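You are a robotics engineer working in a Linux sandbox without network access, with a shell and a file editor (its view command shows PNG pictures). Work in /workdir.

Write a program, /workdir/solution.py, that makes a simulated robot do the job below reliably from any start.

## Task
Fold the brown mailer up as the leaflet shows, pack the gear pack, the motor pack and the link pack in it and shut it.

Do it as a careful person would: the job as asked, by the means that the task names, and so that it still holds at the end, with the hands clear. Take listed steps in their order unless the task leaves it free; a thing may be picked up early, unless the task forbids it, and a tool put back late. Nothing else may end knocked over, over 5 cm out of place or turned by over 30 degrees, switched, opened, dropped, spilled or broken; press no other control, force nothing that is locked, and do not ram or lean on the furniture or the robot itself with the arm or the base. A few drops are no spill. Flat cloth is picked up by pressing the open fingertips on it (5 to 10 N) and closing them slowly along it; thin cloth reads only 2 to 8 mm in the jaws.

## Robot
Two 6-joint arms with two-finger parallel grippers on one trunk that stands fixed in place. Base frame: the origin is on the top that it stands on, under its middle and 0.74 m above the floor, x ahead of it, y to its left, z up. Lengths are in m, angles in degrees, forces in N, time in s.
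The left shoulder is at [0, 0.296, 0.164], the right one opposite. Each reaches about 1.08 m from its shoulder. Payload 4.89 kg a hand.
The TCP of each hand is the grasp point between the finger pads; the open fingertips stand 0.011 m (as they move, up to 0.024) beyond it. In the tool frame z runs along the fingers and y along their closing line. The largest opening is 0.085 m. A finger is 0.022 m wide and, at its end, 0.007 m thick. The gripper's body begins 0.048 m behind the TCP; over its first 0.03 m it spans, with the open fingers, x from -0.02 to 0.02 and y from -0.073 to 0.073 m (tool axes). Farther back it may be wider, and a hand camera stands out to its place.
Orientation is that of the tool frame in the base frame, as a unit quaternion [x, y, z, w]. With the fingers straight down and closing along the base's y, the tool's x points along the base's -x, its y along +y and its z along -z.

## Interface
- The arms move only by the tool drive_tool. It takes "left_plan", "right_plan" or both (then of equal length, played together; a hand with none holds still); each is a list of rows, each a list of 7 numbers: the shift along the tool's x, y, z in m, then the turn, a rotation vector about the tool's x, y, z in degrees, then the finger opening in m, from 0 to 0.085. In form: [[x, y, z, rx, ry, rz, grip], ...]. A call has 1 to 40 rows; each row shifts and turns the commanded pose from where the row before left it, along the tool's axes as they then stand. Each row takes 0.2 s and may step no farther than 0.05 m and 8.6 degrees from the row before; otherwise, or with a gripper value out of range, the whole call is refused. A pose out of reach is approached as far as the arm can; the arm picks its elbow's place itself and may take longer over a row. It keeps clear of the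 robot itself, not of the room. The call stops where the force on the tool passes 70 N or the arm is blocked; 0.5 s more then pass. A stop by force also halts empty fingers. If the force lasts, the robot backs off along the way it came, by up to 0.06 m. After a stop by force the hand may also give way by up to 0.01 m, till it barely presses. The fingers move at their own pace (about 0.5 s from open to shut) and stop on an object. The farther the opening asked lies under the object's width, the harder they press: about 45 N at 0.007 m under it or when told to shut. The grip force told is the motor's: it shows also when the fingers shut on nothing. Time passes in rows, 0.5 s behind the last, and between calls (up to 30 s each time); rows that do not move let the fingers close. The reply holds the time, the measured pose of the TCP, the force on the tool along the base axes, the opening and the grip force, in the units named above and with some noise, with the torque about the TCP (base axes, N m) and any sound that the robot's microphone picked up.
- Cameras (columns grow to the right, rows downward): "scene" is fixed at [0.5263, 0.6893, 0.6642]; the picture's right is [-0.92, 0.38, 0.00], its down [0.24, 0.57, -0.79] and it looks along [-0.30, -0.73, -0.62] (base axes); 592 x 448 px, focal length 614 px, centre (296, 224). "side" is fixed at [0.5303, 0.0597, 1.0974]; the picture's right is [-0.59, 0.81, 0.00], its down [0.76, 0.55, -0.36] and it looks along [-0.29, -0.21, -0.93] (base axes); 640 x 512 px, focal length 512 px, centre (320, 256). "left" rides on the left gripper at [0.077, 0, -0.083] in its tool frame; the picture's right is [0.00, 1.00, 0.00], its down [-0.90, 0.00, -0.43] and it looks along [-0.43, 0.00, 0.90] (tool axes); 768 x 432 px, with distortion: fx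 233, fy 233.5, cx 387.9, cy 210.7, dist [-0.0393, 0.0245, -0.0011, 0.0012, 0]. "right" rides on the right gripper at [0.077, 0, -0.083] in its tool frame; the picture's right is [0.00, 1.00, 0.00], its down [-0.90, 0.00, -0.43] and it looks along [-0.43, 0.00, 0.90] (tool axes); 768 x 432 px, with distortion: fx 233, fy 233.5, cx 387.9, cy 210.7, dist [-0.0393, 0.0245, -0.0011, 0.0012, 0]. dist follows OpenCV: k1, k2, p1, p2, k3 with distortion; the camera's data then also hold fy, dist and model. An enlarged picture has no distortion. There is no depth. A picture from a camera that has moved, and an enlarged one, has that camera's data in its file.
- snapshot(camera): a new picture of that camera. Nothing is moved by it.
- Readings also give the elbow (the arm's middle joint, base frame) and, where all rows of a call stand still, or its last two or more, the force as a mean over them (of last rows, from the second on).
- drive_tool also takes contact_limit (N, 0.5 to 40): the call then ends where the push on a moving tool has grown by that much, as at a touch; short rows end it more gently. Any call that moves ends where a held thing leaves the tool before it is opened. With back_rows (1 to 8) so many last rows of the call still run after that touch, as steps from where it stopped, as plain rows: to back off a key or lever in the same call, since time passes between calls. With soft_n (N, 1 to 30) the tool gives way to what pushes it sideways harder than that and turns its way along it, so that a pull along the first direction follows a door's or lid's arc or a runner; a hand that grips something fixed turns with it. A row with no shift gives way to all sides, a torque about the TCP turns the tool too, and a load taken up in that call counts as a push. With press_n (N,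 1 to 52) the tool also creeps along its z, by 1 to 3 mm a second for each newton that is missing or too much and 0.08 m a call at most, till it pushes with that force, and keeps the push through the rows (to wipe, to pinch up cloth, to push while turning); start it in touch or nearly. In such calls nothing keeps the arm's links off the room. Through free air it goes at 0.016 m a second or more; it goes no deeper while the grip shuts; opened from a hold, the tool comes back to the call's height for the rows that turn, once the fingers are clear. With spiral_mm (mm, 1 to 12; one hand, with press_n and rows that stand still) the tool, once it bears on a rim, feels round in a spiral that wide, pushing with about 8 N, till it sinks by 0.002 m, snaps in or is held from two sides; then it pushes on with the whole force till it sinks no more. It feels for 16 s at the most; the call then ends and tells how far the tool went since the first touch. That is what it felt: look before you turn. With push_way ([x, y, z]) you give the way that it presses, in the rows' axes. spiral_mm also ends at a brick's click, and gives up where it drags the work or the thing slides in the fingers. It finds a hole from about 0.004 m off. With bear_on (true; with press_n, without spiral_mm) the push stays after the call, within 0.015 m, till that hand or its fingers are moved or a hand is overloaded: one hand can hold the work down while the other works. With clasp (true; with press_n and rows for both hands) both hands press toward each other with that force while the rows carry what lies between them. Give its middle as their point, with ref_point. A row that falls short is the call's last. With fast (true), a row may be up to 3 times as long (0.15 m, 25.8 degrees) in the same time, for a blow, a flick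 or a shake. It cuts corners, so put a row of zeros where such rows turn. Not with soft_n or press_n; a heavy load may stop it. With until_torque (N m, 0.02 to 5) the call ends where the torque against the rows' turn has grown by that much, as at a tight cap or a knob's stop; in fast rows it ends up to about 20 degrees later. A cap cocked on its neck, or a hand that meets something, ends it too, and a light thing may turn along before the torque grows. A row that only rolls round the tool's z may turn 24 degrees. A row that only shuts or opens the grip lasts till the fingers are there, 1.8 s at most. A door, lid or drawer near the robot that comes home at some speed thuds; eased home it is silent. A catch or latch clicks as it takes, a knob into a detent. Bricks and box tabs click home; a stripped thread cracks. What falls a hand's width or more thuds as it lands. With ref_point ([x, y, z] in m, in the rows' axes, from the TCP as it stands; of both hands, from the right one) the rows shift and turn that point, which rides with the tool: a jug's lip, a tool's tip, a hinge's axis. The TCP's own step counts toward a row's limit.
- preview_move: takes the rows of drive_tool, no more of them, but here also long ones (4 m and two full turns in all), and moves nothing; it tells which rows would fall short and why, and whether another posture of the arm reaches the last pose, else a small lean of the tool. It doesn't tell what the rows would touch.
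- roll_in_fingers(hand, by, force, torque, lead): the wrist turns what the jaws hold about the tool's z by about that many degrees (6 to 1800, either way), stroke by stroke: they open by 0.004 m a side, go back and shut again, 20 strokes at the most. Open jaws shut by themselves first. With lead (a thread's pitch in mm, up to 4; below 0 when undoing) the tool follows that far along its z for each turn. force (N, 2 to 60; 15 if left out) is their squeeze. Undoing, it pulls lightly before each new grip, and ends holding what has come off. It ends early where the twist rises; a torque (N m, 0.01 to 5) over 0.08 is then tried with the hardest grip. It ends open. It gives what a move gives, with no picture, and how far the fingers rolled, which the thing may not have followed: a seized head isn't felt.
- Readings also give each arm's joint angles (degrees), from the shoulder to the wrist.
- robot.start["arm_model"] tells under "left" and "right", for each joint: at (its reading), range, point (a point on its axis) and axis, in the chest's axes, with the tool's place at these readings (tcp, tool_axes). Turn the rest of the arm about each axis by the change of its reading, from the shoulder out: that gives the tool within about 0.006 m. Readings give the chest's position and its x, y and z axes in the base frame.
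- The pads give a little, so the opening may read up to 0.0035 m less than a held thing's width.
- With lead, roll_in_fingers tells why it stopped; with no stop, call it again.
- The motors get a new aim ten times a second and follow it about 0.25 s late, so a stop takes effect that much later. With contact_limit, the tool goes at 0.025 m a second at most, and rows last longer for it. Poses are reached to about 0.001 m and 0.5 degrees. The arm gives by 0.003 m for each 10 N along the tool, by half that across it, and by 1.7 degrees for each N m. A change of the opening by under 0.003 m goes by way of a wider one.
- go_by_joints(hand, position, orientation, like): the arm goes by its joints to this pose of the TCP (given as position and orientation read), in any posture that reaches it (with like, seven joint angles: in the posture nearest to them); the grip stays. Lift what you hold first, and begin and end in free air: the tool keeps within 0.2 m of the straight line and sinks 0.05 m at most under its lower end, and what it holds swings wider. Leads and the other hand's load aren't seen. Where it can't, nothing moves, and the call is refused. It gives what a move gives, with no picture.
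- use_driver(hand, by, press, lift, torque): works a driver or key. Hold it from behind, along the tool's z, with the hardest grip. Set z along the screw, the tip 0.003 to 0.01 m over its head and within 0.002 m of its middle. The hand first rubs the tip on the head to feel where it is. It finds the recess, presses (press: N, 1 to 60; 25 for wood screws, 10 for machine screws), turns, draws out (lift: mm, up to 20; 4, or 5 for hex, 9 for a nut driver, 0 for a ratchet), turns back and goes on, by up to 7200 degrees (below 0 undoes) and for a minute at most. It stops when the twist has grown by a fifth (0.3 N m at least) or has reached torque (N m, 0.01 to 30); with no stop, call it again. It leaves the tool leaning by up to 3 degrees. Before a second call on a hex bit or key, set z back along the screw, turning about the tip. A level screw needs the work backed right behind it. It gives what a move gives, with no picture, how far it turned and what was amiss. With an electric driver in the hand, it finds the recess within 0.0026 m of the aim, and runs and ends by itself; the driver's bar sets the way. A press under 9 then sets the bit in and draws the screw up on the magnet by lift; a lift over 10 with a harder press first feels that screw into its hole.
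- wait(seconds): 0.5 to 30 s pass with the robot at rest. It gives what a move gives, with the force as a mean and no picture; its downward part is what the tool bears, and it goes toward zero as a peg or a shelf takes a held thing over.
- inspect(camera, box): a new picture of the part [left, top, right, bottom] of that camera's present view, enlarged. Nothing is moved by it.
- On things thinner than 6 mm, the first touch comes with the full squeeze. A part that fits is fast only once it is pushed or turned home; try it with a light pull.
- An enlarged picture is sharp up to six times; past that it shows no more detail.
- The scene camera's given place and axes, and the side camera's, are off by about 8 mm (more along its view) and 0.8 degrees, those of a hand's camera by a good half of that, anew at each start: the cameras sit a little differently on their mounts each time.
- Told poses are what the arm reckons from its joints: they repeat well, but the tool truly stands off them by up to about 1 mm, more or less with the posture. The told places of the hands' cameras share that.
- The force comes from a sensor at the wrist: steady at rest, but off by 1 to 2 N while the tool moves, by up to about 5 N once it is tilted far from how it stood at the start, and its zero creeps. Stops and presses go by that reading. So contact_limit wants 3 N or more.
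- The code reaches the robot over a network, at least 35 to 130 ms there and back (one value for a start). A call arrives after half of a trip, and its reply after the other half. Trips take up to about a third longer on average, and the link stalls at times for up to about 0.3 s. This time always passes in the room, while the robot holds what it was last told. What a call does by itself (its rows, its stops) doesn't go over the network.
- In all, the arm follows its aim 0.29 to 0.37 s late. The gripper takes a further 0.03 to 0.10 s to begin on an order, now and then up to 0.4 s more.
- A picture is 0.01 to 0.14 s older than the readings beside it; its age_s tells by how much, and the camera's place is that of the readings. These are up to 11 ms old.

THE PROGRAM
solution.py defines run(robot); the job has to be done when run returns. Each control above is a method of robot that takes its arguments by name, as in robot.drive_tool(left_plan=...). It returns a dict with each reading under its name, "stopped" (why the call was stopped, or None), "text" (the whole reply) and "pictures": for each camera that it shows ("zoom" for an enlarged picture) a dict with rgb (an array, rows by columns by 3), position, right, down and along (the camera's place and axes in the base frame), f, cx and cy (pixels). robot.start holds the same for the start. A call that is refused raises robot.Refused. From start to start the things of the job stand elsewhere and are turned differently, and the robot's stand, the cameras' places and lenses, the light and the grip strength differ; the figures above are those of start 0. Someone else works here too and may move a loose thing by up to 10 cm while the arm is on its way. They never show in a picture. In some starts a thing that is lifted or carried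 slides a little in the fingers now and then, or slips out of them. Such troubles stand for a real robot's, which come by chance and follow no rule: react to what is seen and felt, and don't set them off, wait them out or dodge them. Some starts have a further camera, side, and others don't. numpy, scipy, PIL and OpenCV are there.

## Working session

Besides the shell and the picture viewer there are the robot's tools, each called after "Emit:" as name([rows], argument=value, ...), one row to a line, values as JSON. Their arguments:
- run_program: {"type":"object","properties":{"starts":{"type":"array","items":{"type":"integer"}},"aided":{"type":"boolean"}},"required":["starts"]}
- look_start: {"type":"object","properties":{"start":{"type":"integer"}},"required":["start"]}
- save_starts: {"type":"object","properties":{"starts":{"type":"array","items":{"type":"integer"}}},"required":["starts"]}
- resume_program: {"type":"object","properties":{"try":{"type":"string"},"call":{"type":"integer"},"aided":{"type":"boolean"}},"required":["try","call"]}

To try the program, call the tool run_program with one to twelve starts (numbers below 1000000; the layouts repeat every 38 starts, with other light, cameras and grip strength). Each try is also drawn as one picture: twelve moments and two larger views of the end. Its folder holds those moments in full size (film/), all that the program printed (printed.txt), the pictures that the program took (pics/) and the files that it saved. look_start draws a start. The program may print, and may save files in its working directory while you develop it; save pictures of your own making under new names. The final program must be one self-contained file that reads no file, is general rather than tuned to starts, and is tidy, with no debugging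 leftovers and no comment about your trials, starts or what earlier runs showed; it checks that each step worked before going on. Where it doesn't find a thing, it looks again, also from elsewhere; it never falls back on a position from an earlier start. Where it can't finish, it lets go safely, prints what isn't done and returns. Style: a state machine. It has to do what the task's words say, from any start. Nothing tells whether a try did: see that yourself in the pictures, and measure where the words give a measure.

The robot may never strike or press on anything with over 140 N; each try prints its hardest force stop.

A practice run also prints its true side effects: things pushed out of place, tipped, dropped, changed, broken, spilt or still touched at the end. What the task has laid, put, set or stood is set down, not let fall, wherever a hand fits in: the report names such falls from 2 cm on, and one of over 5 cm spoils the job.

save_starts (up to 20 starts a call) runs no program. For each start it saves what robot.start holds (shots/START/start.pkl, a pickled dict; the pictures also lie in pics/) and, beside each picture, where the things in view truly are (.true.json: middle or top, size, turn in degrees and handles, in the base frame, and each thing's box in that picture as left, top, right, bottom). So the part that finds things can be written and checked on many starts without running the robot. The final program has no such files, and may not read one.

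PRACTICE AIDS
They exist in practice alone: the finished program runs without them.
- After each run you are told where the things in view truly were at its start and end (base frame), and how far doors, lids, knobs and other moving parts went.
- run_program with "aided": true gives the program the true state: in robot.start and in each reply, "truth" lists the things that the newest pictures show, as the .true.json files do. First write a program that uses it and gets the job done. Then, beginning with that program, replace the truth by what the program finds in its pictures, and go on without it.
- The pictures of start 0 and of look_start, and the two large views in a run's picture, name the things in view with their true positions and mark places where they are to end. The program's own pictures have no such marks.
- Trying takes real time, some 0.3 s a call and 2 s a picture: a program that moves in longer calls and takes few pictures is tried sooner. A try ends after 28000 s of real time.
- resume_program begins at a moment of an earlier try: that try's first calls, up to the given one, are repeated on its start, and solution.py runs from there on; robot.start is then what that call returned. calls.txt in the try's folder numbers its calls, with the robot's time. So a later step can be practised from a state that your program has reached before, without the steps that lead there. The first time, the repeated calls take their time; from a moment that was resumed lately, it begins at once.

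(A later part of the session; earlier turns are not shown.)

```bash
cd /workdir && cat dev/parts/d_fold.py dev/parts/e_lid.py
```

```text
# ---------------------------------------------------------------- folding

class Folder:
    """The strokes that fold the mailer."""

    SETTING_ROWS = 22

    # For each angle of an ear: the hand's lean outward and backward, the bearing of its camera, and
    # its tip's height and distance from the crease. A push high up would tip the ear's wall.
    EAR_STROKES = {
        1: ((10, 52, 10, -90, 17, 50), (50, 44, 6, -90, 16, 48), (90, 40, 3, -90, 15, 43),
            (125, 36, -3, -90, 14, 45), (152, 28, -16, -80, 12, 50)),
        -1: ((-45, -11, -11, -115, 22, 50), (0, -3, -15, -90, 17, 50), (45, 10, -11, -45, 16, 50),
             (90, 15, 0, 0, 16, 50), (125, 13, 11, 24, 14, 50), (152, 8, 20, 36, 11, 50))}

    def __init__(self, rig, eyes):
        self.rig, self.eyes = rig, eyes

    @property
    def box(self):
        return self.eyes.box

    def hand(self, side):
        """The hand that is nearer to this side of the mailer."""
        return HANDS[int(side * self.box.R[1, 0] < 0)]

    def hold_down(self, hand, pose, force=30, over=150):
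        self.rig.travel({hand: shifted(pose, 30 * Z)}, over)
        self.rig.move(hand, shifted(pose, 2 * Z))
        self.rig.press(hand, force)
        if self.rig.force(hand)[2] < force / 2 or abs(self.rig.pose(hand).p[2] - pose.p[2]) > 6:
            raise Trouble('the holding hand does not bear on the card')

    def let_go(self, hand, height=150):
        self.rig.take_stock(hand)
        aim = self.rig.aim[hand]
        self.rig.move(hand, self.rig.overhead(hand, aim, max(height, aim.p[2] + 10)), speed=200)

    def at_brink(self, point):
        """Whether a fingertip at this point could take the table's edge for the card's."""
        return -16 < self.box.to_base(point)[0] - self.eyes.edge < 8

    def rub_up(self, hand, rim, inward, camera, radius):
        """Find the rim of a flat panel with the side of a fingertip, rub it up and let it go.

        The panel is left with enough of a crease for the fingertip to get under it.
        """
        rig, box = self.rig, self.box

        def at(point):
            return box.pose(point, camera, edge=inward)

        rig.move(hand, at(rim - 7 * inward + 5 * Z))
        rig.move(hand, at(rim - 7 * inward + (0.6 if self.at_brink(rim) else -2) * Z), speed=8, contact_limit=4)
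        level = box.tip(rig.pose(hand))[2] * Z
        for _ in range(3):
            rig.move(hand, at(rim + 5 * inward + level), speed=8, contact_limit=7)
            touch = box.tip(rig.pose(hand), edge=inward)
            rig.move(hand, at(touch + 2 * inward), speed=10)
            if (box.tip(rig.pose(hand), edge=inward) - touch) @ inward < 0.9 and self.push(hand, inward) > 2.5:
                break
            level = level + 0.2 * Z
        else:
            raise Trouble('the fingertip met no rim')
        arc = [touch + (np.interp(a, (0, 6, 30), (2, 3, 3.4)) + radius * (1 - cos(a))) * inward + radius * sin(a) * Z
               for a in np.linspace(0, 52, 14)]
        rig.move(hand, *map(at, arc), speed=50, flow=True, rest=5)
        held = self.push(hand, inward) > 2.5
        rig.move(hand, at(arc[-1] - 45 * inward), at(rim - 20 * inward + 25 * Z))
        return held, touch

    def pry(self, hand, rim, inward, camera):
        """Where the rim slipped off early: slide one finger under it and bend the panel farther."""
        def at(ahead, height):
            return self.box.pose(rim + ahead * inward + height * Z, camera, 45, -42 * inward[:2], jaw=-inward)

        self.rig.travel({hand: at(-18, 30)}, 70)
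        self.rig.move(hand, at(-12, 6))
        if self.rig.move(hand, at(12, 6), speed=20, contact_limit=9):
            self.rig.move(hand, at(-18, 30))
            raise Trouble('the finger did not get under the rim')
        self.rig.move(hand, at(21, 20), at(28, 35), at(37, 45), speed=60, flow=True, rest=6)
        self.rig.move(hand, at(-25, 45))

    def push(self, hand, way):
        """How hard a hand pushes along a direction of the mailer's frame."""
        return -self.rig.force(hand) @ self.box.R @ way

    def scoop(self, hinge, inward, camera, radius):
        """Poses that bring a leaning fingertip under a raised rim and on to the panel's face."""
        def at(angle, tilt, depth, back=0):
            rim = hinge - (radius * cos(angle) + 1.5 * sin(angle) + back) * inward + radius * sin(angle) * Z
            return self.box.pose(rim + depth * (sin(tilt) * inward - cos(tilt) * Z), camera, 0,
                                 -tilt * inward[:2], edge=inward)

        return [at(20, 24, 14, 18), at(20, 24, 14), at(35, 35, 17), at(50, 40, 19)]

    def wall_point(self, end, x, angle, radius=58):
        """A point on the outside of the front or back wall when that is folded so far."""
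        return vec(x, end * (HALF_WIDTH + radius * cos(angle) + 1.5 * sin(angle)),
                   1.5 + radius * sin(angle) - 1.5 * cos(angle))

    def crease_wall(self, hand, at):
        """Push a wall nearly flat on the floor, give the crease time to set and let it come back."""
        self.rig.move(hand, *map(at, np.linspace(70, 169, 16)), speed=60, flow=True, rest=self.SETTING_ROWS)
        self.rig.move(hand, *map(at, np.linspace(169, 72, 12)), speed=80, flow=True)

    def back_hold(self, side, x):
        """The hold on the flat blank astride the back wall's crease, while the other hand works at `x`."""
        return self.box.pose((x + side * 105, 66, 3), side * X, 85, (side * 6, 0), edge=side * X)

    def front_place(self):
        """The side whose hand raises the front wall, and where along the wall, so that both arms have room."""
        def room(place):
            side, x = place
            hold = self.back_hold(-side, x)
            work = [self.box.pose((x, y, z), Y) for y, z in ((-146, 0), (-10, 15), (-10, 130))]
            return min(45 - 8 * self.at_brink((x, -HALF_WIDTH - DEPTH, 0)),
                       self.rig.room(self.hand(-side), hold, shifted(hold, 135 * Z)),
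                       self.rig.room(self.hand(side), *work))

        return max(((side, side * x) for x in (45, 75, 27) for side in SIGNS), key=room)

    def raise_front(self):
        side, x = self.front_place()
        rig, box, hand = self.rig, self.box, self.hand(side)
        self.hold_down(other(hand), self.back_hold(-side, x), 40)
        self.eyes.confirm(hand)
        hinge = vec(x, -HALF_WIDTH, 0)
        scoop, rim = self.scoop(hinge, Y, Y, DEPTH), hinge - DEPTH * Y
        rig.travel({hand: box.pose(rim + (0, -25, 40), Y)}, 120)
        raised = self.eyes.angles['wall', -1] > 18
        if self.eyes.angles['wall', -1] < 6:
            raised, rim = self.rub_up(hand, rim, Y, Y, DEPTH)
        if not raised:
            self.pry(hand, rim, Y, side * X)
            rig.travel({hand: scoop[0]}, 70)
        rig.move(hand, *scoop, speed=60)
        self.crease_wall(hand, lambda angle: box.pose(self.wall_point(-1, x, angle, 55), Y, 0,
                                                      (0, np.interp(angle, (70, 150), (-38, -4))), edge=Y))
        self.let_go(hand)
        self.let_go(other(hand))

    def pinch(self, hand, what):
        self.rig.move(hand, regrip(self.rig.aim[hand], 0), rest=2)
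        if not 0.8 < self.rig.pose(hand).grip < 6:
            raise Trouble(f'the fingers did not close on {what}')

    def route(self):
        """The frames by which the mailer gets to where it is folded: lid outward, over the table's edge."""
        goal, pivot = Frame(min(325, self.eyes.edge - 72), 0, -90), vec(0, 57, 0)
        start, end, turn = self.box.to_base(pivot), goal.to_base(pivot), (goal.yaw - self.box.yaw + 60) % 360 - 60
        course = [(start + (end - start) * share, self.box.yaw) for share in np.linspace(0, 1, 8)]
        course += [(end, self.box.yaw + turn * share) for share in np.linspace(0, 1, 31)[1:]]
        return [Frame(*(centre - rot(Z, yaw) @ pivot)[:2], yaw) for centre, yaw in course]

    def slide(self):
        """Take the mailer by its front wall and slide it along its route. The right hand keeps hold."""
        def at(box, grip=0):
            return box.pose((78 - 28 * (self.eyes.angles['ear', 1, -1] > 30), -HALF_WIDTH, 48), X, grip, (8, 0))

        route = self.route()
        self.rig.travel({'left': rest_pose('left')}, 200)
        self.rig.travel({'right': shifted(at(self.box, 36), 45 * Z)}, 130)
        self.rig.move('right', at(self.box, 36))
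        self.pinch('right', 'the front wall')
        self.rig.move('right', *map(at, route), speed=120, flow=True)
        self.eyes.box = route[-1]

    def release(self, hand, grip=30, height=150):
        self.rig.take_stock(hand)
        self.rig.move(hand, self.rig.aim[hand]._replace(grip=grip))
        self.let_go(hand, height)

    def hold_front(self, side):
        """Hold the floor down just behind the front wall, clear of the back wall's sweep."""
        self.hold_down(self.hand(side), self.box.pose((side * 48, -39, 3), -Y, 60), 35)

    def raise_back(self, side):
        rig, box, hand = self.rig, self.box, self.hand(side)

        def under(y, z, tilt=60, x=35, swing=0):
            return box.pose((side * x, y, z), (side * cos(swing), -sin(swing), 0), 0,
                            tilt * vec(side * sin(swing), cos(swing)), edge=-Y)

        def at(angle):
            return under(*self.wall_point(1, 0, angle)[1:], np.interp(angle, (70, 150), (78, 42)))

        rig.travel({hand: under(305, 40, 66, 118, 55)}, 130)
        rig.move(hand, under(305, -80, 66, 118, 55), under(280, -80, 66, 62, 55), speed=200)
        rig.move(hand, under(268, 0, 72, 60, 55), under(250, 60, 82, 58, 50), under(222, 102, 88, 52, 35),
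                 under(200, 88, 88, 45, 15), under(160, 60, 86, 38, 5), under(122, 42, 80), at(70), flow=True)
        self.crease_wall(hand, at)
        rig.move(hand, under(200, 55, 78, 60), under(230, 60, 78, 250), speed=200)
        rig.move(hand, box.pose((side * 280, 150, 90), side * X, 0, (0, 35)),
                 box.pose((side * 250, 0, 110), vec(side, -1, 0)), speed=300, turn=100, fast=True, flow=True)

    def hold_floor(self, side):
        """Hold the floor down between the walls, out of the way of work on the other side."""
        self.hold_down(self.hand(side), self.box.pose((side * 66, 0, 3), side * X, 30, (side * 5, 0), edge=side * X))

    def ear_pose(self, side, end, angle):
        angles, *columns = np.transpose(self.EAR_STROKES[end])
        out, back, camera, height, radius = (np.interp(angle, angles, column) for column in columns)
        ear = vec(side * cos(angle), -end * sin(angle), 0)
        pose = self.box.pose(vec(side * 105, end * HALF_WIDTH, height) + radius * ear,
                             (side * cos(camera), sin(camera), 0), 0, (side * out, back))
        face = self.box.R @ (side * sin(angle), end * cos(angle), 0)
        return shifted(pose, face * (1.5 + np.abs(face @ pose.R) @ (11, 7, 0)))

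    def fold_ear(self, side, end, goal=152):
        rig, box, hand = self.rig, self.box, self.hand(side)
        start = -30 if end > 0 else -62
        stroke = [self.ear_pose(side, end, angle) for angle in np.linspace(start, goal, 24)]
        if end > 0:
            entry = [shifted(stroke[0], box.R @ (side * x, 38, z)) for x, z in ((50, 10), (0, 0))]
        else:
            entry = [shifted(stroke[0], z * Z) for z in (55, 0)]
        rig.travel({hand: entry[0]}, 110)
        rig.move(hand, entry[1], speed=150)
        rig.move(hand, *stroke, speed=70, flow=True, rest=self.SETTING_ROWS)
        rig.move(hand, *stroke[:10:-1], shifted(stroke[11], box.R @ (side * 15, -15 * (end > 0), 70)), flow=True)

    @staticmethod
    def strip_point(side, outer, fold, reach):
        """A point on the inner wall, `reach` from its crease, at these angles of the strip."""
        run = [(DEPTH, outer), (6.7, outer + fold / 4), (reach, outer + fold), (1.5, outer + fold - 90)]
        return vec(side * (HALF_LENGTH + sum(length * cos(a) for length, a in run)), 0,
                   1.5 + sum(length * sin(a) for length, a in run))

    def crease_inner(self, side):
        """Bend the inner wall up a little. The outer is pinned, or the strip would buckle."""
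        rig, box, hand, inward = self.rig, self.box, self.hand(side), -side * X
        edge = vec(side * 259, 10, 0)
        rig.travel({hand: box.pose(edge - 15 * inward + 40 * Z, -inward)}, 110)
        self.hold_down(other(hand), box.pose((side * 150, 0, 3), inward, 60, (-side * 11, 0), edge=inward), 35, 110)
        held, rim = self.rub_up(hand, edge, inward, -inward, 73)
        if not held:
            self.pry(hand, rim, inward, -Y)
            rig.travel({hand: box.pose(edge - 25 * inward + 25 * Z, -inward)}, 70)

    def raise_side(self, side):
        """Bring the outer wall upright by a push low on the inner one, and let it come half way back."""
        rig, box, hand, inward = self.rig, self.box, self.hand(side), -side * X

        def at(outer, fold, reach, tilt):
            return box.pose(self.strip_point(side, outer, fold, reach), -inward, 0, (side * tilt, 0), edge=inward)

        rig.move(hand, *self.scoop(vec(side * 186, 0, 0), inward, -inward, 73), at(0, 72, 50, 40), at(0, 74, 37, 38),
                 speed=60)
        rig.move(hand, *[at(a, 72, 37, 38 - a / 3.5) for a in np.linspace(8, 86, 9)], speed=70, flow=True, rest=10)
        rig.move(hand, at(75, 62, 37, 14), at(58, 46, 37, 18), at(40, 28, 37, 22), at(30, 20, 37, 24), flow=True)

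    def roll_side(self, side):
        """One finger wipes the inner wall over while the other backs the outer; then they close."""
        rig, box, hand, inward = self.rig, self.box, self.hand(side), -side * X

        def pushing(outer, fold, reach, tilt, grip):
            point = self.strip_point(side, outer, fold, reach) + 7 * vec(side * cos(tilt), 0, -sin(tilt))
            point += (0, 22, 7 * sin(max(outer + fold + tilt - 180, 0)))
            return box.pose(point, -Y, grip, (side * tilt, 0), jaw=inward)

        def backing(outer, radius, tilt, grip):
            point = (side * (HALF_LENGTH + radius * cos(outer) + 2 * sin(outer)), 22, radius * sin(outer) - 2 * cos(outer))
            return box.pose(point, -Y, grip, (side * tilt, 0), jaw=-inward)

        rig.travel({hand: box.pose((side * 240, 22, 66), side * X, 0, (side * 24, 0))}, 170)
        rig.move(hand, pushing(32, 22, 42, 36, 52), turn=110, fast=True)
        rig.clicks = 0
        rig.move(hand, pushing(45, 34, 41, 40, 52), pushing(58, 52, 41, 42, 52), pushing(68, 72, 41, 42, 52),
                 backing(74, 52, 40, 52), backing(82, 52, 32, 52), backing(90, 52, 24, 52), speed=70, flow=True)
        rig.move(hand, backing(90, 44, 14, 48), backing(90, 33, 0, 40), backing(90, 24, 0, 34), backing(90, 16, 0, 28),
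                 speed=40)
        rig.move(hand, *[backing(90, 16, 0, grip) for grip in (23, 18, 13)], box.pose((side * 105, 22, 16), -Y, 3), rest=2)
        if rig.pose(hand).grip > 18:
            raise Trouble('the inner wall does not come down')
        rig.move(hand, box.pose((side * 104, 22, 16), -Y, 14), rest=1)
        rig.move(hand, box.pose((side * 104, 22, 35), -Y, 14, (0, -18)),
                 box.pose((side * 104, 22, 38), -Y, 14, (0, -35)), flow=True)

    def seat_side(self, side):
        """Keep the rolled wall between the fingers and press its tabs home with the edge of the palm."""
        rig, hand = self.rig, self.hand(side)
        rig.move(hand, rig.aim[hand]._replace(grip=3), rest=2)
        rig.take_stock(hand)
        astride = shifted(rig.aim[hand], self.box.R @ (0.8 * side, 0, 0))
        for grip in (9, 8, 9.5, 7):
            rig.move(hand, astride._replace(grip=grip), shifted(astride, -9 * Z)._replace(grip=grip), speed=30)
            for force, squeeze in ((25, 0), (50, 0), (50, 1.5), (50, 5)):
                rig.aim[hand] = rig.aim[hand]._replace(grip=grip - squeeze)
                rig.press(hand, force)
                if rig.clicks and force > 25:
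                    return
            rig.move(hand, astride._replace(grip=13), astride, speed=30)
        raise Trouble('the tabs did not click home')

    def hold_ears(self, side):
        """Press on the two ears of a side and draw them together: that sets front and back upright."""
        rig, hand = self.rig, self.hand(side)

        def at(y, height, grip):
            return self.box.pose((side * 107, y, height), side * X, grip)

        rig.travel({hand: at(5, 100, 85)}, 150)
        rig.move(hand, at(5, 80, 85))
        rig.move(hand, *[at(5 - 0.7 * k, 71 - 0.7 * k, 85 - 4 * k) for k in range(7)], speed=15)
        rig.press(hand, 32)

    def hold_ridge(self, side):
        self.hold_down(self.hand(side), self.box.pose((side * 105, 0, 76), side * X, 60), 32)

    def leave_side(self, side):
        hand = self.hand(side)
        self.rig.take_stock(hand)
        aim = self.rig.aim[hand]
        self.rig.move(hand, shifted(aim, 6 * Z)._replace(grip=15), shifted(aim, 12 * Z)._replace(grip=26), speed=20)
        self.let_go(hand, 170)


# ---------------------------------------------------------------- the lid

class Closer(Folder):
    """The strokes that shut the mailer. Here the lid's angle is 0 upright and 90 level."""

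    @property
    def hinge(self):
        wall = self.eyes.angles['wall', 1]
        return vec(0, HALF_WIDTH + DEPTH * cos(wall), CARD / 2 + DEPTH * sin(wall))

    @property
    def lid(self):
        return self.eyes.angles['wall', 1] + self.eyes.angles['lid'] - 90

    def raise_lid(self, side):
        """Take the lid by a wing and stand it upright."""
        rig, box, hand = self.rig, self.box, self.hand(side)

        def at(angle, grip, back=0):
            pose = box.pose(self.hinge + (side * 128, 0, 78), Z, grip, (side * 55, 0))
            return box.swung(shifted(pose, -back * pose.R[:, 2]), self.hinge, angle)

        rig.travel({hand: at(self.lid, 70, 75)}, 190)
        rig.move(hand, at(self.lid, 70))
        self.pinch(hand, 'the wing')
        rig.move(hand, *[at(angle, 0) for angle in np.linspace(self.lid, 22, 9)], flow=True, rest=10)
        rig.move(hand, at(10, 0), at(0, 0), at(0, 40), at(0, 40, 70))

    def on_tuck(self, side, lean, lid, tuck, reach, grip):
        """The pose with the fingers astride the tuck flap, their tips `reach` from its crease."""
        crease = self.hinge + LID_LENGTH * Z
        pose = self.box.pose(crease + (side * 15, 0, reach), side * X, grip, (side * lean, 0))
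        return self.box.swung(self.box.swung(pose, crease, tuck), self.hinge, lid)

    def hold_lid(self, side, lean=0, reach=10):
        """Reach down over the tuck flap, pinch it and hold the lid upright by it."""
        rig, hand, at = self.rig, self.hand(side), partial(self.on_tuck, side, lean)
        rig.travel({hand: at(self.lid, 0, 92, 85)}, 320)
        rig.move(hand, at(self.lid, 0, 42, 85))
        rig.move(hand, at(self.lid, 0, 38, 14), at(self.lid, 0, reach, 14), at(0, 0, reach, 14), speed=60)
        self.pinch(hand, 'the tuck flap')

    def fold_wing(self, side):
        rig, box, hand = self.rig, self.box, self.hand(side)

        def at(angle, radius=50):
            point = self.hinge + (side * (97 + radius * cos(angle)), -radius * sin(angle), 82)
            pose = box.pose(point, -Y, 0, (side * 42, np.interp(angle, (0, 160), (18, -22))))
            face = box.R @ (side * sin(angle), cos(angle), 0)
            return shifted(pose, face * (1.5 + np.abs(face @ pose.R) @ (11, 7, 0)))

        rig.travel({hand: at(-25, 100)}, 190)
        rig.move(hand, at(-25))
        rig.move(hand, *map(at, np.linspace(-20, 160, 20)), speed=70, flow=True, rest=self.SETTING_ROWS)
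        rig.move(hand, *map(at, np.linspace(155, 70, 8)), at(55, 100), flow=True)

    def back_stop(self, side):
        """Set a fingertip behind the back wall, so that the mailer cannot dodge the other hand."""
        rig, hand = self.rig, self.hand(side)

        def at(x, y, z):
            return self.box.pose((side * x, y, z), side * X, 0, (0, 75), edge=-Y)

        rig.move(hand, self.box.pose((side * 230, 120, 150), vec(side, -1, 0), 0, (side * 20, 35)), at(170, 110, 70),
                 speed=250, turn=90, fast=True, flow=True)
        rig.move(hand, at(0, 95, 60), speed=200)
        rig.move(hand, at(0, self.hinge[1] + 2, 60), speed=30)

    def leave_back(self, side):
        """Bring a hand that lies nearly level out from behind the mailer."""
        rig, box, hand = self.rig, self.box, self.hand(side)
        rig.take_stock(hand)
        x, y, z = box.tip(rig.aim[hand])
        clear = shifted(rig.aim[hand], box.R @ (0, max(40, 130 - y + 70 * (self.lid < -20)), 0))
        rig.move(hand, clear, shifted(clear, box.R @ (side * 250 - x, 0, 0)), speed=200)
        rig.move(hand, box.pose((side * 280, 150, 110), side * X, 0, (0, 35)), speed=300, turn=100, fast=True)

    def fold_tuck(self, side):
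        """Turn the tuck flap down. It keeps enough spring to hold the lid shut."""
        rig, hand, at = self.rig, self.hand(side), partial(self.on_tuck, side, 20)
        self.hold_lid(side, 20, 36)
        rig.move(hand, *[at(-0.36 * tuck, tuck, 36, 0) for tuck in np.linspace(8, 116, 12)], flow=True, rest=8)
        rig.move(hand, *[at(72 - tuck, tuck, 36, 0) for tuck in np.linspace(108, 64, 7)], flow=True)
        rig.move(hand, at(8, 64, 36, 30), at(8, 64, 85, 30))

    def shut(self, side):
        """One finger pushes the lid down while the other steers the tuck flap in behind the front wall."""
        rig, box, hand = self.rig, self.box, self.hand(side)

        def on_lid(lid, reach=92):
            return self.hinge + rot(X, lid) @ (0, 1.5, reach)

        def pushing(lid, tilt, grip, reach=92):
            return box.pose(on_lid(lid, reach), side * X, grip, (0, tilt), jaw=Y)

        def astride(lid, tuck, reach):
            span = self.hinge + rot(X, lid) @ (LID_LENGTH * Z + rot(X, tuck) @ (0, 1.5, reach)) - on_lid(lid)
            return pushing(lid, bearing(-span[1], span[2]), np.linalg.norm(span))

        rig.travel({hand: pushing(-22, 42, 74)}, 290)
        rig.move(hand, pushing(-5, 42, 74), astride(16, 64, 42), astride(26, 76, 42), astride(35, 90, 40),
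                 astride(42, 105, 38), astride(50, 116, 34), astride(60, 119, 30), astride(68, 114, 26),
                 astride(74, 104, 20), speed=35, flow=True)
        rig.move(hand, *[pushing(lid, 0, 44, 98) for lid in (78, 82, 86, 90.5)], speed=30, flow=True,
                 rest=self.SETTING_ROWS)
        if self.push(hand, -Z) > 12:
            raise Trouble('the lid does not go down')
        self.let_go(hand)
```

```bash
cd /workdir && cat dev/parts/f_packs.py dev/parts/g_job.py dev/parts/z_run.py
```

```text
# ---------------------------------------------------------------- the packs

class Grasp(namedtuple('Grasp', 'hand camera lean width')):
    """A hold on a pack, with `camera` and `lean` in the pack's frame. With no width it is a touch on its top."""

    @property
    def tilt(self):
        return np.linalg.norm(self.lean)

    def pose(self, place):
        return place.pose((0, 0, (2 if self.width else 16) + 11 * sin(self.tilt)), self.camera, self.width, self.lean[:2])

    def hover(self, place):
        pose = self.pose(place)
        return shifted(pose, 35 * Z - 60 * pose.R[:, 2])._replace(grip=85)

    def fingers(self, place):
        """The points on the table that the open fingers reach out to."""
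        return place.to_base([along * self.camera + finger * (self.width / 2 + 20) * np.cross(Z, self.camera)
                              for along in (-14, 14) for finger in SIGNS])

    def key(self, name):
        return name, self.hand, *self.lean, *self.camera

    @property
    def fits_in(self):
        """Whether the hand can go into the mailer with this hold."""
        return self.tilt <= 20 and self.camera[0] != 0


class Clearance:
    """How far points on the table are from the nearest of some solids."""

    def __init__(self, solids):
        free = np.ones((600, 600), np.uint8)
        for solid in solids:
            cv2.fillConvexPoly(free, cv2.convexHull(self.cells(solid)), 0)
        self.gap = 3 * cv2.distanceTransform(free, cv2.DIST_L2, 5)

    @staticmethod
    def cells(points):
        return np.clip(points[:, :2] / 3 + 300.5, 0, 599).astype(np.int32)

    def __call__(self, points):
        return self.gap[tuple(self.cells(points).T[::-1])].min()


class Packer:
    """Picks packs up and sets them down, on the table or in the mailer."""

    CARRY_HEIGHT = 135
    # Where the packs lie along the mailer: side by side, clear of the lid's wings.
    BERTHS = {'gear': 52, 'link': -56, 'motor': -3.5}

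    def __init__(self, rig, eyes):
        self.rig, self.eyes = rig, eyes
        self.held, self.failed = None, set()
        self.resting = {hand: arm.links(arm.inverse(rest_pose(hand))) for hand, arm in rig.arms.items()}

    def reaches(self, grasp, place):
        arm, hover, joints = self.rig.arms[grasp.hand], grasp.hover(place), None
        for pose in (grasp.pose(place), hover, shifted(hover, max(self.CARRY_HEIGHT - hover.p[2], 0) * Z)):
            joints = arm.inverse(pose, joints)
            if arm.room(joints, min(pose.grip + 20, 85)) < arm.ROOM:
                return False
            links = arm.links(joints)
            if links[8][0][2] < 40 or min(segment_gap(a, b) for a in links[2:]
                                          for b in self.resting[other(grasp.hand)]) < arm.ROOM + 12:
                return False
        return True

    def neighbours(self, name):
        return [place.to_base(block(PACKS[pack])) for pack, place in self.eyes.packs.items() if place and pack != name]

    def panels(self, height):
        """The panels of the mailer that stand higher than this."""
        return [self.eyes.box.to_base(panel) for panel in mailer_shape(self.eyes.angles) if panel[:, 2].max() > height]

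    def grasps(self, name, place):
        """The holds that reach a pack, the more upright ones and those of the nearer hand first."""
        length, width, _ = PACKS[name]
        holds = [Grasp(hand, sign * camera, sign * tilt * camera, across) for camera, across in ((X, width), (Y, length))
                 for hand, sign, tilt in product(HANDS, SIGNS, range(-60, 61, 10)) if across < 75]
        holds.sort(key=lambda hold: abs(hold.lean @ hold.camera + 2) + 45 * (hold.width > width)
                   + 25 * (FLANK[hold.hand] * place.origin[1] < 0))
        free = Clearance(self.neighbours(name) + self.panels(8))
        return (hold for hold in holds
                if hold.key(name) not in self.failed and free(hold.fingers(place)) > 0 and self.reaches(hold, place))

    def on_table(self, points):
        return np.all(np.abs(points[:, :2]) < (min(self.eyes.edge, 460) - 15, 480))

    def parking(self, name, solids):
        """A hold on a pack, and a place for it on the table that is clear of the solids; or None."""
        place, free, corners = self.eyes.packs[name], Clearance(solids + self.neighbours(name)), block(PACKS[name])
        spots = [Frame(x, y, yaw) for x, y, _ in grid((150, 430), (-450, 451), 25) for yaw in range(0, 360, 45)]
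        spots = [spot for spot in spots if free(spot.to_base(corners)) > 24 and self.on_table(spot.to_base(corners))]
        spots.sort(key=lambda spot: np.linalg.norm(spot.origin - place.origin) / 3
                   - min(self.from_feet(spot), 330) - min(free(spot.to_base(corners)), 50))
        for grasp in self.grasps(name, place):
            near = [spot for spot in spots if FLANK[grasp.hand] * spot.origin[1] > 0]
            far = [spot for spot in spots if FLANK[grasp.hand] * spot.origin[1] < 0]
            for spot in [spot for spot in near[:60] + far[:60] if free(grasp.fingers(spot)) > 6]:
                if self.reaches(grasp, spot):
                    return grasp, spot
        return None

    def from_feet(self, place):
        return min(np.linalg.norm((place.origin - arm.points[0])[:2]) for arm in self.rig.arms.values())

    def dragging(self, name):
        """For a pack that no hold reaches: a touch on it, and a place out in the open to draw it to."""
        place, free, corners = self.eyes.packs[name], Clearance(self.neighbours(name) + self.panels(0)), block(PACKS[name])
        ways = [rot(Z, angle) @ X for angle in range(0, 360, 30)]
        touches = [Grasp(hand, rot(Z, angle) @ way, tilt * way, 0)
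                   for tilt, angle, way, hand in product((20, 35, 50), (90, -90, 180), ways, HANDS)]
        touches = [touch for touch in touches if touch.key(name) not in self.failed and self.reaches(touch, place)]
        spots = [Frame(*(place.origin + 90 * way)[:2], place.yaw) for way in ways
                 if min(free(place.to_base(corners) + length * way) for length in (30, 60, 90)) > 6]
        for spot in sorted(spots, key=lambda spot: -self.from_feet(spot) - spot.origin[0] / 3)[:4]:
            for touch in touches:
                if self.on_table(spot.to_base(corners / 2)) and self.reaches(touch, spot):
                    return touch, spot
        self.failed.clear()
        raise Trouble(f'there is no way to move the {name} pack')

    def approach(self, name, grasp):
        """Look at a pack from close by; False if it no longer lies where it was."""
        rig, eyes, before = self.rig, self.eyes, self.eyes.packs[name]
        rig.travel({other(grasp.hand): rest_pose(other(grasp.hand))}, 200)
        self.failed.add(grasp.key(name))
        rig.travel({grasp.hand: grasp.hover(before)}, self.CARRY_HEIGHT)
        place = eyes.packs[name] = find_pack(eyes.look(grasp.hand), name, eyes.table())
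        return bool(place) and np.linalg.norm(place.origin - before.origin) < 12 and abs(self.align(name, before)) < 10

    def align(self, name, before):
        """Give a pack's frame the heading that is nearer to an earlier one; how far it has turned since."""
        place = self.eyes.packs[name]
        turn = wrap(place.yaw - before.yaw, 180)
        self.eyes.packs[name] = Frame(*place.origin[:2], before.yaw + turn)
        return turn

    def pick(self, name, grasp):
        rig, hand, place = self.rig, grasp.hand, self.eyes.packs[name]
        pose = grasp.pose(place)._replace(grip=min(grasp.width + 20, 85))
        self.eyes.packs[name] = None
        rig.move(hand, blend(pose, grasp.hover(place), 0.3)._replace(grip=pose.grip), speed=150)
        blocked = rig.move(hand, pose, speed=25, contact_limit=8)
        if not blocked:
            rig.move(hand, pose._replace(grip=grasp.width - 7), rest=1)
        if blocked or abs(rig.pose(hand).grip - grasp.width + 1) > 3.5:
            rig.move(hand, rig.aim[hand]._replace(grip=pose.grip), grasp.hover(place)._replace(grip=pose.grip))
            raise Trouble(f'the fingers did not close on the {name} pack')
        self.held = grasp, place
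        self.failed.clear()
        rig.loaded.add(hand)
        rig.move(hand, shifted(rig.aim[hand], 12 * Z), grasp.hover(place)._replace(grip=rig.aim[hand].grip))

    def drag(self, name, touch, spot):
        rig, hand, pose = self.rig, touch.hand, touch.pose(self.eyes.packs[name])
        rig.move(hand, shifted(pose, 10 * Z), rest=1)
        if rig.move(hand, shifted(pose, -8 * Z), speed=10, contact_limit=4):
            rig.press(hand, 8, touch.pose(spot).p - pose.p)
        rig.move(hand, shifted(rig.aim[hand], 15 * Z), touch.hover(spot))

    def set_down(self, pose, clear):
        """Lower the pack till it touches or reaches the pose, and open the fingers by `clear` on each side."""
        rig, grasp = self.rig, self.held[0]
        hand, pose = grasp.hand, pose._replace(grip=rig.aim[grasp.hand].grip)
        rig.move(hand, shifted(pose, 26 * Z), speed=70)
        if rig.pose(hand).grip < grasp.width - 4.5:
            raise Trouble('the pack has slipped out of the fingers')
        rig.move(hand, pose, speed=15, contact_limit=4)
        if rig.pose(hand).p[2] > pose.p[2] + 16:
            raise Trouble('something is in the way of the pack')
        rig.loaded.clear()
        self.held = None
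        rig.move(hand, shifted(rig.aim[hand], 0.5 * Z)._replace(grip=min(grasp.width + 2 * clear, 85)), rest=1)

    def put(self, spot):
        rig, grasp = self.rig, self.held[0]
        hand, hover = grasp.hand, grasp.hover(spot)
        rig.travel({hand: hover._replace(grip=rig.aim[hand].grip)}, self.CARRY_HEIGHT)
        self.set_down(shifted(grasp.pose(spot), -2 * Z), 7)
        rig.move(hand, shifted(rig.aim[hand], 12 * Z), hover._replace(grip=rig.aim[hand].grip))

    def stow(self, x):
        """Lay the pack across the mailer.

        Near a side wall the hand leans inward to clear that. In the middle there is no room for
        the fingers between the packs, so they stop just over the neighbours.
        """
        rig, box, grasp = self.rig, self.eyes.box, self.held[0]
        hand, side = grasp.hand, np.sign(x) * (abs(x) > 30)
        berth = Frame(*box.to_base((x, 5, 0))[:2], box.yaw - 90 * grasp.camera[0])
        pose = shifted(grasp.pose(berth), (CARD - 2 if side else CARD + 15) * Z)
        pose = box.swung(pose, (x - side * grasp.width / 2, 0, CARD), -14 * side, Y)
        rig.travel({hand: shifted(pose, 95 * Z)._replace(grip=rig.aim[hand].grip)}, self.CARRY_HEIGHT)
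        self.set_down(pose, 4)
        rig.move(hand, shifted(rig.aim[hand], 110 * Z))


# ---------------------------------------------------------------- the job

class State(Enum):
    SURVEY = 'finding the mailer and the packs'
    FRONT_WALL = 'raising the front wall'
    BACK_WALL = 'raising the back wall'
    RIGHT_EARS = 'folding the right ears in'
    LEFT_EARS = 'folding the left ears in'
    LEFT_OUTER = 'raising the left side wall'
    RIGHT_OUTER = 'raising the right side wall'
    RIGHT_INNER = 'rolling the right inner wall over'
    LEFT_INNER = 'rolling the left inner wall over'
    GEAR = 'packing the gear pack'
    LINK = 'packing the link pack'
    MOTOR = 'packing the motor pack'
    LID = 'raising the lid'
    RIGHT_WING = 'folding the right wing in'
    LEFT_WING = 'folding the left wing in'
    SHUT = 'tucking the lid in'
    DONE = 'done'


def walls_bent(end):
    return [Bend(('wall', end), 86 - 4 * end, 75 - 5 * end), *[Bend('lid', -42)] * (end > 0),
            *[Bend(('ear', side, end), -40) for side in SIGNS]]


def ears_bent(side):
    return [Bend(('ear', side, end), 85, 50) for end in SIGNS]


def strip_bent(side, outer, ridge, inner, least):
    return [Bend(('outer', side), outer, least), Bend(('ridge', side), ridge), Bend(('inner', side), inner)]


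class Job:
    """Each state does one step and checks it. Success leads to the next state, trouble to another try."""

    TRIES = 4

    def __init__(self, robot):
        self.rig = Rig(robot)
        self.eyes = Eyes(self.rig)
        self.folder = Closer(self.rig, self.eyes)
        self.packer = Packer(self.rig, self.eyes)
        self.fillings, self.tuck_creased = {}, False
        # For each state: its step, the creases as that should leave them, and the next state.
        self.states = {
            State.SURVEY: (self.eyes.survey, [], State.FRONT_WALL),
            State.FRONT_WALL: (self.front_wall, walls_bent(-1), State.BACK_WALL),
            State.BACK_WALL: (self.back_wall, walls_bent(1), State.RIGHT_EARS),
            State.RIGHT_EARS: (partial(self.ears, 1), ears_bent(1), State.LEFT_EARS),
            State.LEFT_EARS: (partial(self.ears, -1), ears_bent(-1), State.LEFT_OUTER),
            State.LEFT_OUTER: (partial(self.outer_wall, -1), strip_bent(-1, 45, 7, 22, 20), State.RIGHT_OUTER),
            State.RIGHT_OUTER: (partial(self.outer_wall, 1), strip_bent(1, 45, 7, 22, 20), State.RIGHT_INNER),
            State.RIGHT_INNER: (partial(self.inner_wall, 1), strip_bent(1, 90, 90, 90, 90), State.LEFT_INNER),
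            State.LEFT_INNER: (partial(self.inner_wall, -1), strip_bent(-1, 90, 90, 90, 90), State.GEAR),
            State.GEAR: (partial(self.pack, 'gear'), [], State.LINK),
            State.LINK: (partial(self.pack, 'link'), [], State.MOTOR),
            State.MOTOR: (partial(self.pack, 'motor'), [], State.LID),
            State.LID: (partial(self.folder.raise_lid, 1), [Bend('lid', 5, -18)], State.RIGHT_WING),
            State.RIGHT_WING: (partial(self.wing, 1), [Bend(('wing', 1), 92, 65)], State.LEFT_WING),
            State.LEFT_WING: (partial(self.wing, -1), [Bend(('wing', -1), 92, 65)], State.SHUT),
            State.SHUT: (self.shut, [Bend('lid', 90, 83), Bend('tuck', 90, 75)], State.DONE)}

    def run(self, state=State.SURVEY):
        failures = 0
        while state is not State.DONE:
            step, bends, following = self.states[state]
            try:
                if not failures or not bends or self.flaw(bends):
                    step()
                    flaw = bends and self.flaw(bends)
                    if flaw:
                        raise Trouble(flaw)
                state, failures = following, 0
            except Trouble as trouble:
                print(f'Trouble with {state.value}: {trouble}')
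                failures += 1
                self.withdraw()
                if failures == self.TRIES:
                    left = list(State)[list(State).index(state):-1]
                    print('Not done:', ', '.join(state.value for state in left))
                    return
        print('The mailer is folded, packed and shut.')

    def flaw(self, bends):
        """Look at the mailer, and tell which crease is not bent far enough, if any."""
        self.eyes.watch(*bends)
        for crease, _, least in bends:
            if self.eyes.angles[crease] < least:
                return f'a crease stands at only {self.eyes.angles[crease]:.0f} degrees'
        return None

    def withdraw(self):
        """Set down what is held, let go of the mailer and lift both hands clear."""
        rig, folder, packer = self.rig, self.folder, self.packer
        if packer.held:
            grasp, place = packer.held
            if rig.pose(grasp.hand).grip > grasp.width - 4.5:
                with suppress(Trouble):
                    packer.put(place)
            packer.held = None
            rig.loaded.clear()
        for hand in sorted(HANDS, key=lambda hand: rig.force(hand)[2]):
            pose = rig.pose(hand)
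            with suppress(Trouble):
                if pose.R[0, 2] < -0.8 and self.eyes.box.tip(pose)[1] > 0 and pose.p[2] < 130:
                    folder.leave_back(-FLANK[hand])
                folder.release(hand, min(pose.grip + 14, 85), 220)

    def clear_way(self):
        """Park the packs that the mailer or the hands would run into."""
        eyes, packer, route = self.eyes, self.packer, self.folder.route()
        swept = [frame.to_base(panel) for frame in route for panel in mailer_shape({('wall', -1): 90})]
        swept += [eyes.box.to_base(panel) for panel in mailer_shape({})] + [route[-1].to_base(block((630, 120, 0)))]
        free = Clearance(swept)
        for name, size in PACKS.items():
            for _ in range(self.TRIES):
                if not eyes.packs[name]:
                    eyes.search(name)
                if free(eyes.packs[name].to_base(block(size))) > 10:
                    break
                self.park(name, swept)
            else:
                raise Trouble(f'the {name} pack is still in the way')

    def park(self, name, solids):
        """Move a pack to a place where it is easy to take, clear of the solids."""
        eyes, packer = self.eyes, self.packer
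        grasp, spot = packer.parking(name, solids) or packer.dragging(name)
        if not packer.approach(name, grasp):
            return
        if grasp.width:
            packer.pick(name, grasp)
            packer.put(spot)
        else:
            packer.drag(name, grasp, spot)
        eyes.packs[name] = find_pack(eyes.look(grasp.hand), name, eyes.table())

    def front_wall(self):
        self.clear_way()
        self.eyes.watch()
        self.folder.raise_front()

    def back_wall(self):
        folder = self.folder
        folder.slide()
        self.eyes.watch(hands=['left'])
        folder.hold_front(-1)
        folder.release('right')
        folder.raise_back(1)
        folder.let_go('left')

    def ears(self, side):
        folder = self.folder
        folder.hold_floor(-side)
        for end in (-1, 1):
            if self.eyes.angles['ear', side, end] < 50:
                folder.fold_ear(side, end)
        folder.let_go(folder.hand(-side))

    def outer_wall(self, side):
        folder, holder = self.folder, self.folder.hand(-side)
        folder.crease_inner(side)
        folder.let_go(holder, 110)
        folder.hold_floor(-side)
        folder.raise_side(side)
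        folder.let_go(holder)

    def inner_wall(self, side):
        folder = self.folder
        if self.eyes.angles['outer', -side] == 90:
            folder.hold_ridge(-side)
        else:
            folder.hold_ears(-side)
        folder.roll_side(side)
        folder.let_go(folder.hand(-side), 170)
        folder.seat_side(side)
        folder.leave_side(side)

    def pack(self, name):
        eyes, packer = self.eyes, self.packer
        if name in self.fillings:
            eyes.watch()
        before = self.fillings.setdefault(name, eyes.filling(name))
        for _ in range(2 * self.TRIES):
            if eyes.filling(name) > before + 0.5:
                return
            if not eyes.packs[name]:
                eyes.search(name)
            grasp = next((grasp for grasp in packer.grasps(name, eyes.packs[name]) if grasp.fits_in), None)
            if not grasp:
                self.park(name, [eyes.box.to_base(block((400, 340, 0)))])
            elif packer.approach(name, grasp):
                packer.pick(name, grasp)
                packer.stow(packer.BERTHS[name])
                eyes.watch()
        raise Trouble(f'the {name} pack is not in the mailer')

    def wing(self, side):
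        folder = self.folder
        folder.hold_lid(-side)
        folder.fold_wing(side)
        folder.release(folder.hand(-side), 40, 320)

    def shut(self):
        folder = self.folder
        folder.back_stop(-1)
        if not self.tuck_creased:
            folder.fold_tuck(1)
            self.tuck_creased = True
        folder.shut(1)
        folder.leave_back(-1)


def run(robot):
    Job(robot).run()
```

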